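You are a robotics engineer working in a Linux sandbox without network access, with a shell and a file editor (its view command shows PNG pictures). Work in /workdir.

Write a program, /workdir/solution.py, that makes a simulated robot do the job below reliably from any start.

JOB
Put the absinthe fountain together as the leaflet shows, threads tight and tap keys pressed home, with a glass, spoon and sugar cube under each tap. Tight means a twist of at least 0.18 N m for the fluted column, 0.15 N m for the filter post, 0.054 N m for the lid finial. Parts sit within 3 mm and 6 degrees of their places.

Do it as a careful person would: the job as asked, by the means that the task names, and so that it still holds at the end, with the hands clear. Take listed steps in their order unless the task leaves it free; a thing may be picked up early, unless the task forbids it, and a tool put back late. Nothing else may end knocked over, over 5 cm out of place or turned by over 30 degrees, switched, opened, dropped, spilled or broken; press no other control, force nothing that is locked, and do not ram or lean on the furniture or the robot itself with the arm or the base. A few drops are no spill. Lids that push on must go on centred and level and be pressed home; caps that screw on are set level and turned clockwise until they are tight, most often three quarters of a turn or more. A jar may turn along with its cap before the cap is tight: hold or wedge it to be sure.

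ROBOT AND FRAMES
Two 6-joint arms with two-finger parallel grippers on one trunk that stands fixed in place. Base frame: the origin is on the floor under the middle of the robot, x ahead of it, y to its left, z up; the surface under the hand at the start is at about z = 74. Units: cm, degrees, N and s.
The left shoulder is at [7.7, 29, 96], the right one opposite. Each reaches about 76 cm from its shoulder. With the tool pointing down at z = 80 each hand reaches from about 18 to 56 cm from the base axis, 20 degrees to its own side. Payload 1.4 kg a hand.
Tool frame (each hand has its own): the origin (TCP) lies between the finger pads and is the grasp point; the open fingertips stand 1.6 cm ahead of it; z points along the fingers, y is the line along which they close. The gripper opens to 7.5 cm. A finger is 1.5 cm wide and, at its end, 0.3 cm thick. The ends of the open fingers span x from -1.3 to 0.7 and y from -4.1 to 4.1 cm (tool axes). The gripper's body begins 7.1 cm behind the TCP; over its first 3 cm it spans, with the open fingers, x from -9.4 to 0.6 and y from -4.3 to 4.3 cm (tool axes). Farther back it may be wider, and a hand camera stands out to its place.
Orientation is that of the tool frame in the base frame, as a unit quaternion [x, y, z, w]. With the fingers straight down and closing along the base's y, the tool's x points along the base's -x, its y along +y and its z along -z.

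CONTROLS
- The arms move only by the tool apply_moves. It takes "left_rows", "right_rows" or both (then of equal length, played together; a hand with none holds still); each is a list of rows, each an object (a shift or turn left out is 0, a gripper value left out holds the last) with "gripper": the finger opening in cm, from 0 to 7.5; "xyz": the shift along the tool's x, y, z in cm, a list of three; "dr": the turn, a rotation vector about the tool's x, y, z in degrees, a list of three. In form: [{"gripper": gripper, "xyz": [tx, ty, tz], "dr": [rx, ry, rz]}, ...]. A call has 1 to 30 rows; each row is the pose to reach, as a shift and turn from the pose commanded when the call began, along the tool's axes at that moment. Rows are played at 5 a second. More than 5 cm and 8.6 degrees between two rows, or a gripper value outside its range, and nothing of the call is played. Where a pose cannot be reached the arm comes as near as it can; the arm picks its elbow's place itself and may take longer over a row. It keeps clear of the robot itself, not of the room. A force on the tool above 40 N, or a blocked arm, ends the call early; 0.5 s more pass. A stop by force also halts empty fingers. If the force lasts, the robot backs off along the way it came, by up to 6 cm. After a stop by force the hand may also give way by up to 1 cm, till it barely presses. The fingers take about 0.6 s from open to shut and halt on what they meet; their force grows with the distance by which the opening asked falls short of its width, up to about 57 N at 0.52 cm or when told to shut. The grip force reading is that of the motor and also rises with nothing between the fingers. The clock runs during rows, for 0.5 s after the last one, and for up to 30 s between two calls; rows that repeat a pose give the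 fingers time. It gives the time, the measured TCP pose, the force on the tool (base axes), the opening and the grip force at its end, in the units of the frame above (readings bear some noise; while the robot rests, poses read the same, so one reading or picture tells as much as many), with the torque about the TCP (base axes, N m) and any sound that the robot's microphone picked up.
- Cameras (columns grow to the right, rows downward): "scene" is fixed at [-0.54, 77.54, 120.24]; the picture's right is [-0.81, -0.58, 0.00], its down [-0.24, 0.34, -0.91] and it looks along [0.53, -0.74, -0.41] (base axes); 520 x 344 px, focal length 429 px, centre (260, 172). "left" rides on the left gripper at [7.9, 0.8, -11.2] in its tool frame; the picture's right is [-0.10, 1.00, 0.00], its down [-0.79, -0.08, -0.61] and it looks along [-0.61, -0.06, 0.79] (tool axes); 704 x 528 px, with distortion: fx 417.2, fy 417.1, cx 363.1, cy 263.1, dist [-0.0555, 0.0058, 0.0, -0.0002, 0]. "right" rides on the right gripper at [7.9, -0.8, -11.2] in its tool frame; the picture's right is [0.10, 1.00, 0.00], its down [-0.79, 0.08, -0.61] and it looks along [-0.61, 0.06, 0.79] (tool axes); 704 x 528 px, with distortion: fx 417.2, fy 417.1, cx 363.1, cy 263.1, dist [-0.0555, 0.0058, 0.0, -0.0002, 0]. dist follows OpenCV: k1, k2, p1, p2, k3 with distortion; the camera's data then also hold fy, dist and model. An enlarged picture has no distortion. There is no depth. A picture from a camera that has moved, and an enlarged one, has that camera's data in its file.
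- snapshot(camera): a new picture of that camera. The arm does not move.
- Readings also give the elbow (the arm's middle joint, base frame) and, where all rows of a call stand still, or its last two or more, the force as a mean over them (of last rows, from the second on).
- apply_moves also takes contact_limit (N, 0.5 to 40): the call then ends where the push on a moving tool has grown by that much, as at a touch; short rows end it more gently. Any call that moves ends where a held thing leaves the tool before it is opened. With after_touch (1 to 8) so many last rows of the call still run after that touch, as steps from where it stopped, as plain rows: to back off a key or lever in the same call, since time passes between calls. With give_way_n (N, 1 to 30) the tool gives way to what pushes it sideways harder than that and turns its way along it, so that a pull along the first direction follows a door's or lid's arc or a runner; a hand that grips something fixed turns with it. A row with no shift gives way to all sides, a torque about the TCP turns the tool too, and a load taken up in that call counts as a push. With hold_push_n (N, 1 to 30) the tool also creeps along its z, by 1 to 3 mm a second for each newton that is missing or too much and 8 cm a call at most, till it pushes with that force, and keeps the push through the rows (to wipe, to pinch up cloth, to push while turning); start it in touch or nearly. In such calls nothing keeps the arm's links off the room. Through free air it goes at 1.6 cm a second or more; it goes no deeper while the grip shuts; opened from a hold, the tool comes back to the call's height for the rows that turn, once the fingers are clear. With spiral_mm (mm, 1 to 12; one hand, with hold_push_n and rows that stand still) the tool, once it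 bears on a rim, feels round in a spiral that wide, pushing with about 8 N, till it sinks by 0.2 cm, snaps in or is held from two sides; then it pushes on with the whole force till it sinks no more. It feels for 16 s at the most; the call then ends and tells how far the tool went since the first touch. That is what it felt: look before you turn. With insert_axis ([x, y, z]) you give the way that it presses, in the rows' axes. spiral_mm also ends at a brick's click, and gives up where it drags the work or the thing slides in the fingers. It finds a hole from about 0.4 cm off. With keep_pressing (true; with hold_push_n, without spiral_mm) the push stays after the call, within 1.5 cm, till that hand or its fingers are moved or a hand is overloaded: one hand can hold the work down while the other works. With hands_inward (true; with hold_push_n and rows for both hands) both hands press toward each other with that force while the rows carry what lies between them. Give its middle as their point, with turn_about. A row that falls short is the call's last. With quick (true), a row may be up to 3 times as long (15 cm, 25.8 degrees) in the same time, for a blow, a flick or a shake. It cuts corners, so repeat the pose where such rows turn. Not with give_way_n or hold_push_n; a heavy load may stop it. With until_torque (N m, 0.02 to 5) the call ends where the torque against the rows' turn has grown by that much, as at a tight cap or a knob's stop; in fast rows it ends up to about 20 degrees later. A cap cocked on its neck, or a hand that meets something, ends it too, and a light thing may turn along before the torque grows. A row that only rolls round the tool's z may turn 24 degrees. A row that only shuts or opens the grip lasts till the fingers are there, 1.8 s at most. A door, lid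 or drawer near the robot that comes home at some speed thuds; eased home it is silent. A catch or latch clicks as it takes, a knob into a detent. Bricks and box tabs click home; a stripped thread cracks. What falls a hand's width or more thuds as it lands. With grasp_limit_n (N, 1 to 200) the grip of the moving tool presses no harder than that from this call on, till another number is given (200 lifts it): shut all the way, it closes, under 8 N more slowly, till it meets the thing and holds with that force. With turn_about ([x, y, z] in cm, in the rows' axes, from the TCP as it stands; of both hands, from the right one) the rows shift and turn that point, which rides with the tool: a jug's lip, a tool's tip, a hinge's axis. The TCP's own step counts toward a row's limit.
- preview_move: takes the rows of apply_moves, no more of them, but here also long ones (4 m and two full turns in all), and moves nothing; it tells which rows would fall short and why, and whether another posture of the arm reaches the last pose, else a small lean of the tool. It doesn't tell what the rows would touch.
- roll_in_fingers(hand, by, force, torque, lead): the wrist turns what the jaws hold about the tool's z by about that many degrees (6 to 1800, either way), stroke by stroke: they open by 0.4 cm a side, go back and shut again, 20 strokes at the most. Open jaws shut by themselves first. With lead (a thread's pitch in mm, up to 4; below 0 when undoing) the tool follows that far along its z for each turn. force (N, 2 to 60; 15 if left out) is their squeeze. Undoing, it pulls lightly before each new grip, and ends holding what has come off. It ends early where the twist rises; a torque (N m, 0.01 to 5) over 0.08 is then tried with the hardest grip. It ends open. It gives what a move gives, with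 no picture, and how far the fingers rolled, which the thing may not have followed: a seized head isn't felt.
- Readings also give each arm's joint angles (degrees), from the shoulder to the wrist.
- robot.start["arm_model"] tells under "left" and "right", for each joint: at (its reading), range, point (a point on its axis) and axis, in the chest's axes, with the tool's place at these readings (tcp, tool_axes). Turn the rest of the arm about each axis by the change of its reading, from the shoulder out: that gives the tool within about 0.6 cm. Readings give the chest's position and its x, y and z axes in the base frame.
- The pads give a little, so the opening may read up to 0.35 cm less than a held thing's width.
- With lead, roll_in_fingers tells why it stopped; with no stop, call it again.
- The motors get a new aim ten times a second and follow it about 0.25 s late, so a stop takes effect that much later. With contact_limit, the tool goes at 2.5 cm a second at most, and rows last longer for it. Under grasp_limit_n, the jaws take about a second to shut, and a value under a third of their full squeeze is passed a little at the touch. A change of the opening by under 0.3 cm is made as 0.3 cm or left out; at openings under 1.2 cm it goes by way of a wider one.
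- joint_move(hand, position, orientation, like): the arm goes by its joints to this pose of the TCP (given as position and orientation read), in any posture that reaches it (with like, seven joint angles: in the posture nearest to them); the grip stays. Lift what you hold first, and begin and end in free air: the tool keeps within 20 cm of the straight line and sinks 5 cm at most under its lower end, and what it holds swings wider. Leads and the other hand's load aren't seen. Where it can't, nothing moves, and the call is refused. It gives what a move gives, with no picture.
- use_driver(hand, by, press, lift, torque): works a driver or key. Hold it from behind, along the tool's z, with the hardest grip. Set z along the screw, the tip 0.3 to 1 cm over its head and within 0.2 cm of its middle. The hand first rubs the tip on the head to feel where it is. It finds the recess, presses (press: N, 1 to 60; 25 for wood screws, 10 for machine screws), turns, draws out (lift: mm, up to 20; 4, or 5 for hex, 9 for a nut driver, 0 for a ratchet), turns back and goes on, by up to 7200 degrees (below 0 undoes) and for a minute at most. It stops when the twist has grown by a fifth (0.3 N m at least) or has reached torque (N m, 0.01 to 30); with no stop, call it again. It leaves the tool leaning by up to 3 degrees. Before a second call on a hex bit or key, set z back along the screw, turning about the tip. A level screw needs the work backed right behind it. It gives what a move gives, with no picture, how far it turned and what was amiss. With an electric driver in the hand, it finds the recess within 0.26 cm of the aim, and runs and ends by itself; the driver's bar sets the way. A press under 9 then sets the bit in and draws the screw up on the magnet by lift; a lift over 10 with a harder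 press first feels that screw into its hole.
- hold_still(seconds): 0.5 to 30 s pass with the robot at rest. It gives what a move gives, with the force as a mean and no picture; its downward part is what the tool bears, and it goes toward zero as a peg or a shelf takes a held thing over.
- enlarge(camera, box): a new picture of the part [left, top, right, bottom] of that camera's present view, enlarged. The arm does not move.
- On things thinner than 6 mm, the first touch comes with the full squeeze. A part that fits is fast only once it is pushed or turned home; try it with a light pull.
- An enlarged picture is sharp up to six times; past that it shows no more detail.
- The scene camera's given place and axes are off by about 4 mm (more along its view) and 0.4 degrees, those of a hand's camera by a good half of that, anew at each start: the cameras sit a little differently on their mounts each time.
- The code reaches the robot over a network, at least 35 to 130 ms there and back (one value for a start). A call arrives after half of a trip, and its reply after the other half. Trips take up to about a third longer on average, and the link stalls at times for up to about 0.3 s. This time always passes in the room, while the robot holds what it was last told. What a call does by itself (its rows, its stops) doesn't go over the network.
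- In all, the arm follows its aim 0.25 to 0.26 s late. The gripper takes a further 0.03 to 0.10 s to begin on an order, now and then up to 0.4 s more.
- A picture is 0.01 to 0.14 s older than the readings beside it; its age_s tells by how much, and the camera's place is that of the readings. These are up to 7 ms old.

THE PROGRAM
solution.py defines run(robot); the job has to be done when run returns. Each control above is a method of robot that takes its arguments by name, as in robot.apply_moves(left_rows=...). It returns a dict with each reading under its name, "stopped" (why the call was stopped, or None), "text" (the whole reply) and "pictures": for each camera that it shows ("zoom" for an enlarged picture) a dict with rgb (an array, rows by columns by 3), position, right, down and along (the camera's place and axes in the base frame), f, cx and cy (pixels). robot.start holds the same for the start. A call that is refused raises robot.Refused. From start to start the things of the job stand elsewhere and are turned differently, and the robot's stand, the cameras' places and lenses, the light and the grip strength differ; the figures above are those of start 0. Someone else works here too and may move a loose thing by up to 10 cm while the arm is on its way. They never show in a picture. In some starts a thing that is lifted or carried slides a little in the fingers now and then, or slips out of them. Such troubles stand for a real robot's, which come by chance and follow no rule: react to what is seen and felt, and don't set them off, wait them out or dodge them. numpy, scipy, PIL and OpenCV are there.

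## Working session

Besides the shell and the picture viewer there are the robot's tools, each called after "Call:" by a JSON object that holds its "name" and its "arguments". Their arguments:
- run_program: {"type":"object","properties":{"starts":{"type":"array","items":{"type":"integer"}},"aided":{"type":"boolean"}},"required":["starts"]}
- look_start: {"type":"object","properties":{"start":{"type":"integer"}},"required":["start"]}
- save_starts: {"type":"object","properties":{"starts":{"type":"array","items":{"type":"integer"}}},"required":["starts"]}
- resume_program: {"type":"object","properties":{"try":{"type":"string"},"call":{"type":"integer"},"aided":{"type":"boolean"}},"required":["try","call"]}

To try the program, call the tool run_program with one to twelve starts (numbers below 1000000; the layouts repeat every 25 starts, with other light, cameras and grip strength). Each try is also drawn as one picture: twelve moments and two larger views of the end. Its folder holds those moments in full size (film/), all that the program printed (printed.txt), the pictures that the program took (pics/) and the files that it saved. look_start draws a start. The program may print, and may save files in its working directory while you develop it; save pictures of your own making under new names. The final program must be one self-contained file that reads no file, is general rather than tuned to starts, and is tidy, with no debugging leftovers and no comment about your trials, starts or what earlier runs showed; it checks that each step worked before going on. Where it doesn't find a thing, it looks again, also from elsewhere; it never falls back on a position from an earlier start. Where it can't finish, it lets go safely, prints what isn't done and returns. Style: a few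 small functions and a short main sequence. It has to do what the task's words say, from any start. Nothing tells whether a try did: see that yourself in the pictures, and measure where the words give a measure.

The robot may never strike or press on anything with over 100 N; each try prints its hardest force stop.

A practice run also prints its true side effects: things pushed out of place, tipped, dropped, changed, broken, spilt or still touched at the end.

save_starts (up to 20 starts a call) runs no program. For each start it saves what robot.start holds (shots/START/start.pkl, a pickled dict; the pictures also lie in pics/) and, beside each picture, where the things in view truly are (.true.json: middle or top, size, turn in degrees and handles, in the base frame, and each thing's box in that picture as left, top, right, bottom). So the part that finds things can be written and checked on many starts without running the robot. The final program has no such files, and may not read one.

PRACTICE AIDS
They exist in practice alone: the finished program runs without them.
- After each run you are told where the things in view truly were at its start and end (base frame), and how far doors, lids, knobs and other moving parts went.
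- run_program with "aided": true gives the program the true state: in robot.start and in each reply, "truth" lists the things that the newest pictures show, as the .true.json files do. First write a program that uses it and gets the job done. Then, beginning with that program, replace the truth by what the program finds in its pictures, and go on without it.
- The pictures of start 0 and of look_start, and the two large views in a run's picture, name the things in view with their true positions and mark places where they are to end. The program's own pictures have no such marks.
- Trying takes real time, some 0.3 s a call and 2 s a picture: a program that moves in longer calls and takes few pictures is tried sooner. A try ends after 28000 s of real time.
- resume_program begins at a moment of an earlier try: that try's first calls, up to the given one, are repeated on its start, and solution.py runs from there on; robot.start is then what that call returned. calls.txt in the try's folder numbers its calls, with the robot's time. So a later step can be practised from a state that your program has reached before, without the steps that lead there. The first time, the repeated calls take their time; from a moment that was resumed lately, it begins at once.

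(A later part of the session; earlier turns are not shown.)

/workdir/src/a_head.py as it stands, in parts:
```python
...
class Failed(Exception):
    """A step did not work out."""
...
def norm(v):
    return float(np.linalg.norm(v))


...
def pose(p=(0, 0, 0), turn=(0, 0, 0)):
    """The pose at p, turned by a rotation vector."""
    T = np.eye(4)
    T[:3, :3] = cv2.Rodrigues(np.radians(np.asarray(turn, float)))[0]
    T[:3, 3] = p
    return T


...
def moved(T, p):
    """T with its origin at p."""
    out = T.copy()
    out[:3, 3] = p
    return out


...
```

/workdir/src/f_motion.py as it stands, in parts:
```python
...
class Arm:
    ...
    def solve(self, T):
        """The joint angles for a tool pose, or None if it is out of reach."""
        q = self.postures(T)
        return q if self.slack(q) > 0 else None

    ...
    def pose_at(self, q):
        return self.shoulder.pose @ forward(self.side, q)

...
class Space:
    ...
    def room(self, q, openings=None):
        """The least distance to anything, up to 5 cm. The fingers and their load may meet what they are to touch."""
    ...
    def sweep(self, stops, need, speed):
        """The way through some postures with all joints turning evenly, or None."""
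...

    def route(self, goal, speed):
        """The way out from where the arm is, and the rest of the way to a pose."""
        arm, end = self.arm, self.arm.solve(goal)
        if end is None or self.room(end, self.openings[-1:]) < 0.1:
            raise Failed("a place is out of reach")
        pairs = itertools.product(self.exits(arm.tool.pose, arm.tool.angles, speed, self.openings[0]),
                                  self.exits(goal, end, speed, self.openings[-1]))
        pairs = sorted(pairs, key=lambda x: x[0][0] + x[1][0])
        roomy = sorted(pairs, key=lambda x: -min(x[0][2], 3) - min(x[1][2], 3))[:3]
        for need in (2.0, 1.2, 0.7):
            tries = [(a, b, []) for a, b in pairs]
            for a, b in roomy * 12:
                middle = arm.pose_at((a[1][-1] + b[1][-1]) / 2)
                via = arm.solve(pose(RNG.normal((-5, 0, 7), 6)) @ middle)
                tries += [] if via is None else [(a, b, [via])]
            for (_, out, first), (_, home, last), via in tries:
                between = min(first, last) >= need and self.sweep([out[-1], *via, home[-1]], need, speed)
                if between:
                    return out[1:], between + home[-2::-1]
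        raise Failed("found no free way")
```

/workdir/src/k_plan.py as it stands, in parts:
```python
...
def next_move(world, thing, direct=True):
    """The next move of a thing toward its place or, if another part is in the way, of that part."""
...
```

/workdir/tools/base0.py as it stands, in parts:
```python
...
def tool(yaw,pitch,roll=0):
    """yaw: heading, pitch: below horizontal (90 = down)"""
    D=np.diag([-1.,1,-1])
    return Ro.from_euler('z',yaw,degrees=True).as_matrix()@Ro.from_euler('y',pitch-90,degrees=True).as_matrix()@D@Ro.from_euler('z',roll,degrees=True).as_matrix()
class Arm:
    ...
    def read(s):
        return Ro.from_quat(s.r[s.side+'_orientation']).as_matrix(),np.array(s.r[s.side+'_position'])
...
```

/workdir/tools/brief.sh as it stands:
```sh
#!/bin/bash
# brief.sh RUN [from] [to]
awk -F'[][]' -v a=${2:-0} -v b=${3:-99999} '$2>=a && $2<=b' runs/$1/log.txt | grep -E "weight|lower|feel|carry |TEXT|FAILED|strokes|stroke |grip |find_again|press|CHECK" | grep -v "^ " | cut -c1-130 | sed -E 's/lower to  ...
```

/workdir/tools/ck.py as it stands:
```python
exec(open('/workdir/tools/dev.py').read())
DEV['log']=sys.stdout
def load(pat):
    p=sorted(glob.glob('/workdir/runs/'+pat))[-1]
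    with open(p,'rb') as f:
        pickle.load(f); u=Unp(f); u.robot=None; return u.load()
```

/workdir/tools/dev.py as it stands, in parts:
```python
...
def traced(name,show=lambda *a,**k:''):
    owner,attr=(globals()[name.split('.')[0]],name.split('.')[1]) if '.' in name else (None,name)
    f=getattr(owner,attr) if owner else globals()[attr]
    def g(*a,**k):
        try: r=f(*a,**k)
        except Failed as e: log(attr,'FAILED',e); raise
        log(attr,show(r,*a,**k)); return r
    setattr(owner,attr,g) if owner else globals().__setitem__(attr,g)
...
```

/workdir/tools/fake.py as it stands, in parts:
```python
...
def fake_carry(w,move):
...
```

```bash
cd /workdir; tools/brief.sh 025_start2; echo; grep -E "YAW|stroke " runs/026_start2/log.txt | cut -c1-90 | paste -sd' '; echo; grep -E "YAW|stroke |STOP|gap" runs/027_start2/log.txt | cut -c1-170
```

```text
[552] grip left (0, 30) -> 2.31 28.7N|[553] grip left (0,) -> 2.31 28.5N|[555] weight key 0.37 in hand off [-0.3 -0.57 1.55 0.04 -0.07 0.05]|[571] 0.50 () got 0.88 [-0.07 -0.01]|[572] feel_round 0.30 got 0.61 [-0. 0.01]|[573] 0.50 () got 0.45 [-0.01 0.02]|[574] 0.50 (0.7, 0.4) got 0.29 [-0.06 0.07]|[576] grip left (3.21,) -> 3.21 0.0N|[579] carry key off [ 0.19 0.62 -0.51 -0.05 -0.02 0.16]|[580] CK key
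[592] TEXT heard: snap|[592] grip right (0, 36) -> 4.53 34.6N|[593] grip right (7.1,) -> 7.12 0.0N|[597] CK pressed
[607] grip right (0, 30) -> 2.29 29.0N|[608] grip right (0,) -> 2.29 29.3N|[610] weight key 0.76 in hand off [-0.57 0.03 0.62 0.02 -0.12 -0.04]|[615] grip right (3.19,) -> 3.19 0.0N|[618] carry key off [-1. 0.64 0.42 -0.01 0. -0.21]|[619] CK moved
[629] grip left (0, 30) -> 2.31 29.3N|[630] grip left (0,) -> 2.31 29.0N|[632] weight key 0.71 in hand off [ 0.35 -0.52 0.14 0.03 0.02 0.02]|[648] 0.50 () got 0.94 [-0.04 -0.08]|[649] feel_round 0.30 got 0.73 [ 0.03 -0.06]|[650] 0.50 () got 0.67 [-0.03 -0.04]|[651] 0.50 (0.7, 0.4) got 0.46 [-0.04 0. ]|[653] grip left (3.21,) -> 3.21 0.1N|[656] carry key off [0.1 0.29 1.34 0.01 0.01 0.15]|[657] CK key
[666] TEXT heard: snap|[666] grip left (0, 36) -> 4.54 34.5N|[667] grip left (7.1,) -> 7.14 0.0N|[671] CK pressed
[671] travel FAILED found no free way|[684] grip right (0, 15) -> 5.70 13.9N|[685] grip right (0,) -> 5.70 14.6N|[687] weight saucer 0.51 in hand off [-0.95 1.18 -0.01 -0.02 0.07 0.03]|[687] travel FAILED found no free way|[687] carry FAILED found no free way

[492] YAW start bowl 71.0 lid -149.0 [503] stroke Tz 0.00 h 0.345 [505] stroke Tz 0.03 h 0.311 [507] stroke Tz -0.03 h 0.278 [509] YAW (2, 18, 1) crosspiece -97.0 bowl 71.0 lid -165.0 [511] stroke Tz 0.03 h 0.226 [513] stroke Tz -0.01 h 0.193 [515] stroke Tz -0.07 h 0.159 [517] YAW (5, 18, 1) crosspiece -97.0 bowl 71.0 lid -172.0 [519] stroke Tz -0.02 h 0.115 [521] stroke Tz -0.02 h 0.081 [523] stroke Tz -0.01 h 0.048 [525] YAW (8, 18, 1) crosspiece -97.0 bowl 71.0 lid 169.0 [527] stroke Tz -0.02 h 0.017 [528] YAW (9, 18, 1) crosspiece -97.0 bowl 71.0 lid 69.0 [530] stroke Tz -0.01 h 0.000 [531] YAW (10, 18, 1) crosspiece -97.0 bowl 71.0 lid -49.0 [533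] stroke Tz 0.10 h -0.017 [535] YAW (11, 18, 1) crosspiece -97.0 bowl 71.0 lid -169.0 [537] stroke Tz 0.06 h -0.013 [538] YAW (12, 18, 1) crosspiece -97.0 bowl 71.0 lid 71.0 [540] stroke Tz -0.02 h -0.013 [541] YAW (13, 18, 1) crosspiece -97.0 bowl 71.0 lid -49.0 [543] stroke Tz 0.00 h -0.013 [545] YAW (14, 18, 4) crosspiece -97.0 bowl 71.0 lid -165.0 [547] stroke Tz -0.03 h 0.023 [548] YAW (15, 25, 4) crosspiece -97.0 bowl 71.0 lid 78.0 [550] stroke Tz -0.03 h 0.000 [551] YAW (16, 25, 8) crosspiece -97.0 bowl 71.0 lid -30.0 [553] stroke Tz -0.01 h -0.023 [555] YAW (17, 35, 8) crosspiece -97.0 bowl 71.0 lid -148.0

[364] stroke 0 [0.05, -0.23, 0.12] 2.48
[366] stroke 1 [0.05, -0.3, 0.12] 2.48
[368] stroke 2 [0.08, -0.05, 0.05] 2.46
[371] gap 0.5530730905097982
[372] stroke 3 [-0.12, -0.18, 0.04] 2.48
[374] stroke 4 [-0.07, -0.09, 0.0] 2.48
[376] stroke 5 [-0.02, -0.02, 0.0] 2.46
[379] gap 0.4511670276856421
[380] stroke 6 [0.1, 0.15, 0.01] 2.46
[382] stroke 7 [-0.08, -0.11, 0.0] 2.48
[384] stroke 8 [-0.13, -0.06, 0.0] 2.48
[387] gap 0.3317192969099807
[388] stroke 9 [-0.1, -0.02, 0.04] 2.49
[390] stroke 10 [-0.02, -0.02, 0.0] 2.46
[392] stroke 11 [0.0, -0.05, 0.04] 2.46
[395] gap 0.22210492613201893
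[396] stroke 12 [-0.15, -0.15, 0.05] 2.49
[398] stroke 13 [-0.14, 0.0, 0.02] 2.48
[400] stroke 14 [-0.11, 0.04, 0.05] 2.48
[403] gap 0.08138777559184973
[404] stroke 15 [-0.02, -0.09, 0.0] 2.46
[406] stroke 16 [-0.14, -0.01, 0.03] 2.48
[408] stroke 17 [-0.13, -0.18, -0.02] 2.48
[411] gap -0.03587150984370169
[412] YAW 17 column 159.0 knop -78.0 crosspiece -90.0 bowl 81.0
[413] stroke 18 [0.02, -0.11, 0.04] 2.48
[415] YAW 18 column 159.0 knop -78.0 crosspiece -90.0 bowl 81.0
[416] STOP 19 4 20 time_s: 920.0 / left_position: [48.44, 2.15, 101.48] / left_orientation: [-0.059, 0.924, 0.0, 0.378] / left_ft_force: [-2.2, 1.3, 0.2] / left_torque: [
[416] stroke 19 [0.1, -0.16, -0.01] 2.49
[418] YAW 19 column 159.0 knop -78.0 crosspiece -90.0 bowl 81.0
[419] STOP 20 2 20 time_s: 923.8 / left_position: [48.43, 2.01, 101.66] / left_orientation: [-0.179, 0.912, 0.048, 0.366] / left_ft_force: [-2.9, 4.4, -3.2] / left_torque
[419] stroke 20 [0.05, -0.05, -0.01] 2.48
[422] gap -0.06640707725387074
[423] YAW 20 column 159.0 knop -78.0 crosspiece -90.0 bowl 81.0
[424] STOP 21 1 20 time_s: 927.4 / left_position: [48.63, 2.08, 101.74] / left_orientation: [-0.198, 0.906, 0.055, 0.37] / left_ft_force: [-5.3, 7.7, -4.9] / left_torque:
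[424] stroke 21 [0.03, -0.08, -0.02] 2.49
[426] YAW 21 column 159.0 knop -78.0 crosspiece -90.0 bowl 81.0
[427] STOP 22 1 20 time_s: 930.4 / left_position: [48.48, 2.03, 101.76] / left_orientation: [-0.191, 0.91, 0.054, 0.365] / left_ft_force: [-10.0, 10.2, -8.4] / left_torqu
[427] stroke 22 [-0.13, -0.15, -0.07] 2.49
[429] YAW 22 column 159.0 knop -78.0 crosspiece -90.0 bowl 81.0
```

View /workdir/runs/025_start2/film.png

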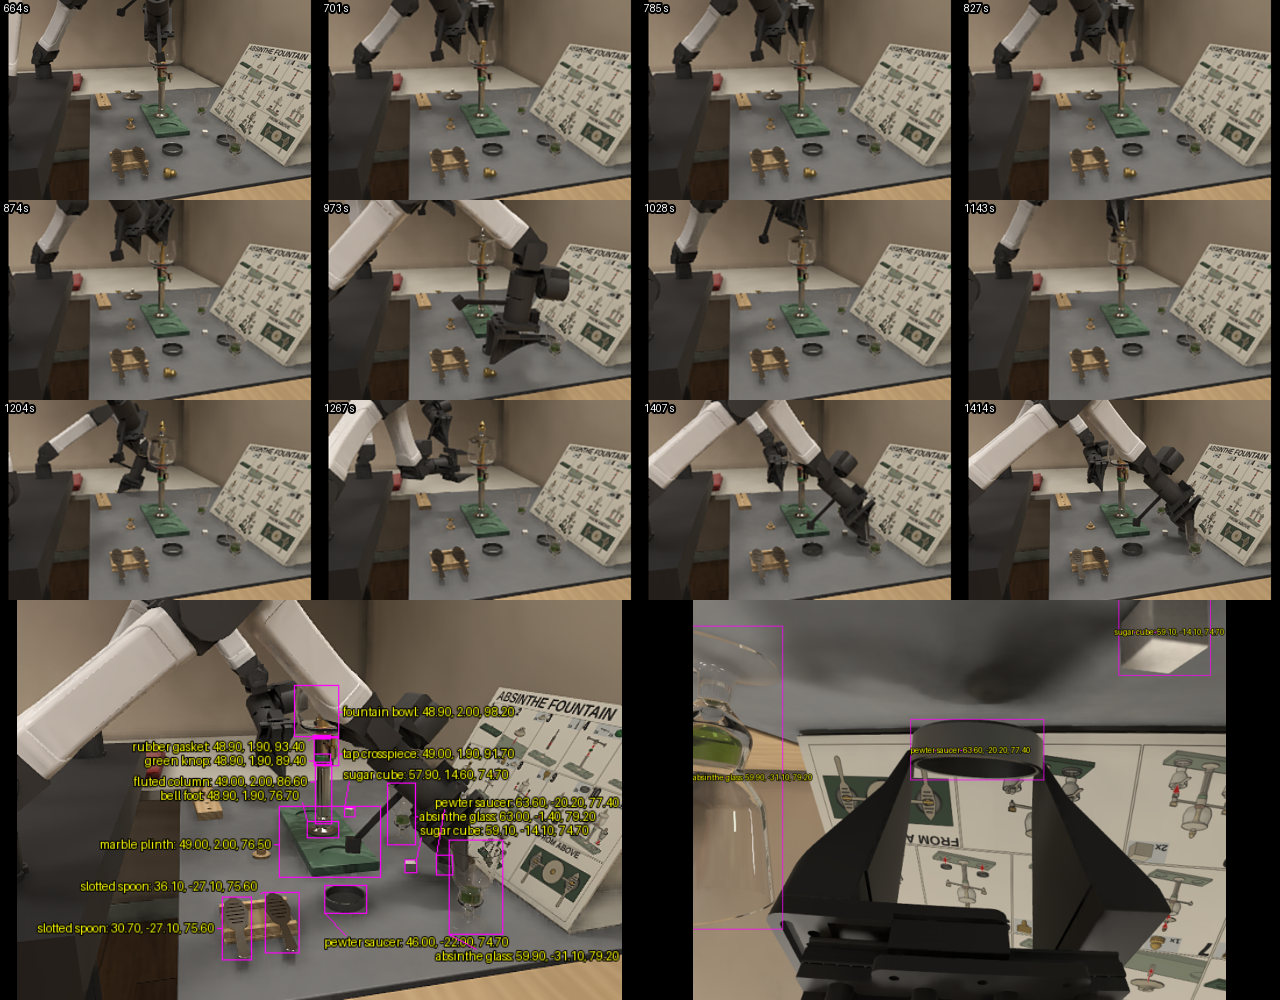

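```bash
cd /workdir
grep -E "TEXT" runs/027_start2/log.txt | head -3 | cut -c1-300
python3 - <<'E'
p='src/f_motion.py'; s=open(p).read()
i=s.index('    def route(self, goal, speed):')
s=s[:i]+'''    def detour(self, starts, ends, need, speed):
        """Lets ways branch out from two sets of postures till they meet. Gives the stops from a start to an end."""
        trees = [[q] for q in starts], [[q] for q in ends]
        for n in range(300):
            mine, theirs = trees[n % 2], trees[1 - n % 2]
            way = mine[int(len(mine) * RNG.random() ** 0.6)]
            T, swing = self.arm.pose_at(way[-1]), pose(turn=RNG.normal(0, (7, 7, 18)))
            q = self.arm.solve(moved(swing @ T, T[:3, 3] + RNG.normal((-3, 0, 2), 6)))
            if q is not None and self.room(q) > need and self.sweep([way[-1], q], need, speed):
                mine.append(way + [q])
                for other in sorted(theirs, key=lambda other: norm(other[-1] - q))[:2]:
                    if self.sweep([q, other[-1]], need, speed):
                        stops = (way + [q] + other[::-1])[::-1 if n % 2 else 1]
                        for k in range(len(stops) - 2, 0, -1):
                            if self.sweep([stops[k - 1], stops[k + 1]], need, speed):
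                                del stops[k]
                        return stops

    def route(self, goal, speed):
        """The way out from where the arm is, and the rest of the way to a pose."""
        arm, end = self.arm, self.arm.solve(goal)
        if end is None or self.room(end, self.openings[-1:]) < 0.1:
            raise Failed("a place is out of reach")
        exits = (self.exits(arm.tool.pose, arm.tool.angles, speed, self.openings[0]),
                 self.exits(goal, end, speed, self.openings[-1]))
        for need in (2.0, 1.2, 0.7):
            outs, homes = ({tuple(path[-1]): (cost, path) for cost, path, room in side if room >= need} for side in exits)
            pairs = sorted(itertools.product(outs, homes), key=lambda pair: outs[pair[0]][0] + homes[pair[1]][0])
            stops = next((pair for pair in np.array(pairs) if self.sweep(pair, need, speed)), None)
            if pairs and stops is None:
                stops = self.detour(np.array(list(outs)), np.array(list(homes)), need, speed)
            between = stops is not None and self.sweep(stops, need - 0.3, speed)
            if between:
                return outs[tuple(stops[0])][1][1:], between + homes[tuple(stops[-1])][1][-2::-1]
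        raise Failed("found no free way")
'''
open(p,'w').write(s)
E
cat > tmp/w2.py <<'E'
exec(open('/workdir/tools/fake.py').read())
w=load('025_start2/ck_pressed_671*')
traced('Space.detour',lambda r,sp,a,b,need,s:'need %s %s'%(need,r and len(r)))
for th in list(w.loose):
    for n in range(4):
        t=time.time(); m=next_move(w,th); t1=time.time()
        if m is None: break
        fake_carry(w,m); print('  plan %.1fs route %.1fs'%(t1-t,time.time()-t1))
        if m.place is th.place: break
    w.loose.remove(th)
E
export OMP_NUM_THREADS=1 OPENBLAS_NUM_THREADS=1; python3 tmp/w2.py
```

```text
[416] TEXT stopped in row 5 (left hand): the torque grew by the amount asked; the commanded pose is now the measured one
[419] TEXT stopped in row 4 (left hand): the torque grew by the amount asked; the commanded pose is now the measured one
[424] TEXT stopped in row 2 (left hand): the torque grew by the amount asked; the commanded pose is now the measured one
[0] plan_move saucer right fit pitch 42 merit -0.8 to goal
[0] detour need 2.0 4
[0] detour need 1.2 4
  plan 1.0s route 1.6s
[0] plan_move saucer right fit pitch 40 merit -1.3 to goal
  ROUTE FAILED left a place is out of reach from [45.09 23.2  80.75] [ -6.39  34.37 112.42  22.79  37.43 -75.38] to [25.09 -2.13 89.95] [ 67.6    8.98 119.29  25.18 120.48  45.46]
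  exits goal [(0, -0.2), (5, 0.1), (10, 2.3)] start [(0, 4.1), (3, 4.3), (7, 3.2), (12, 4.3), (19, 5.0), (5, 5.0), (5, 4.8), (10, 5.0), (10, 4.8), (14, 4.1), (10, 5.0)]
[0] detour need 2.0 3
  plan 1.4s route 0.8s
[0] plan_move glass right fit pitch 26 merit -0.8 to goal
[0] detour need 2.0 3
[0] detour need 2.0 3
[0] detour need 2.0 4
  plan 0.5s route 1.1s
[0] plan_move glass right fit pitch 22 merit -0.6 to goal
  ROUTE FAILED left a place is out of reach from [43.06 30.76 83.51] [-18.62  33.34 105.6   46.87  36.93 -95.68] to [37.7  -5.51 81.85] [ 56.37  32.96 117.37 -14.67 121.78  28.34]
  exits goal [(0, -0.1)] start [(0, 4.8), (3, 3.6), (7, 4.9), (12, 5.0), (5, 5.0), (5, 5.0), (10, 5.0), (14, 5.0), (10, 5.0)]
[0] detour need 2.0 3
[0] detour need 2.0 4
  plan 0.3s route 0.9s
[0] plan_move spoon right fit pitch 60 merit -1.3 to goal
[0] detour need 2.0 3
[0] detour need 2.0 3
  plan 0.2s route 0.5s
[0] plan_move spoon right fit pitch 60 merit -1.6 to goal
[0] detour need 2.0 3
  plan 0.2s route 0.4s
[0] plan_move sugar left fit pitch 46 merit -3.3 to goal
[0] detour need 2.0 3
  plan 3.5s route 0.6s
[0] plan_move sugar right fit pitch 40 merit -2.9 to goal
  plan 0.4s route 0.4s
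```

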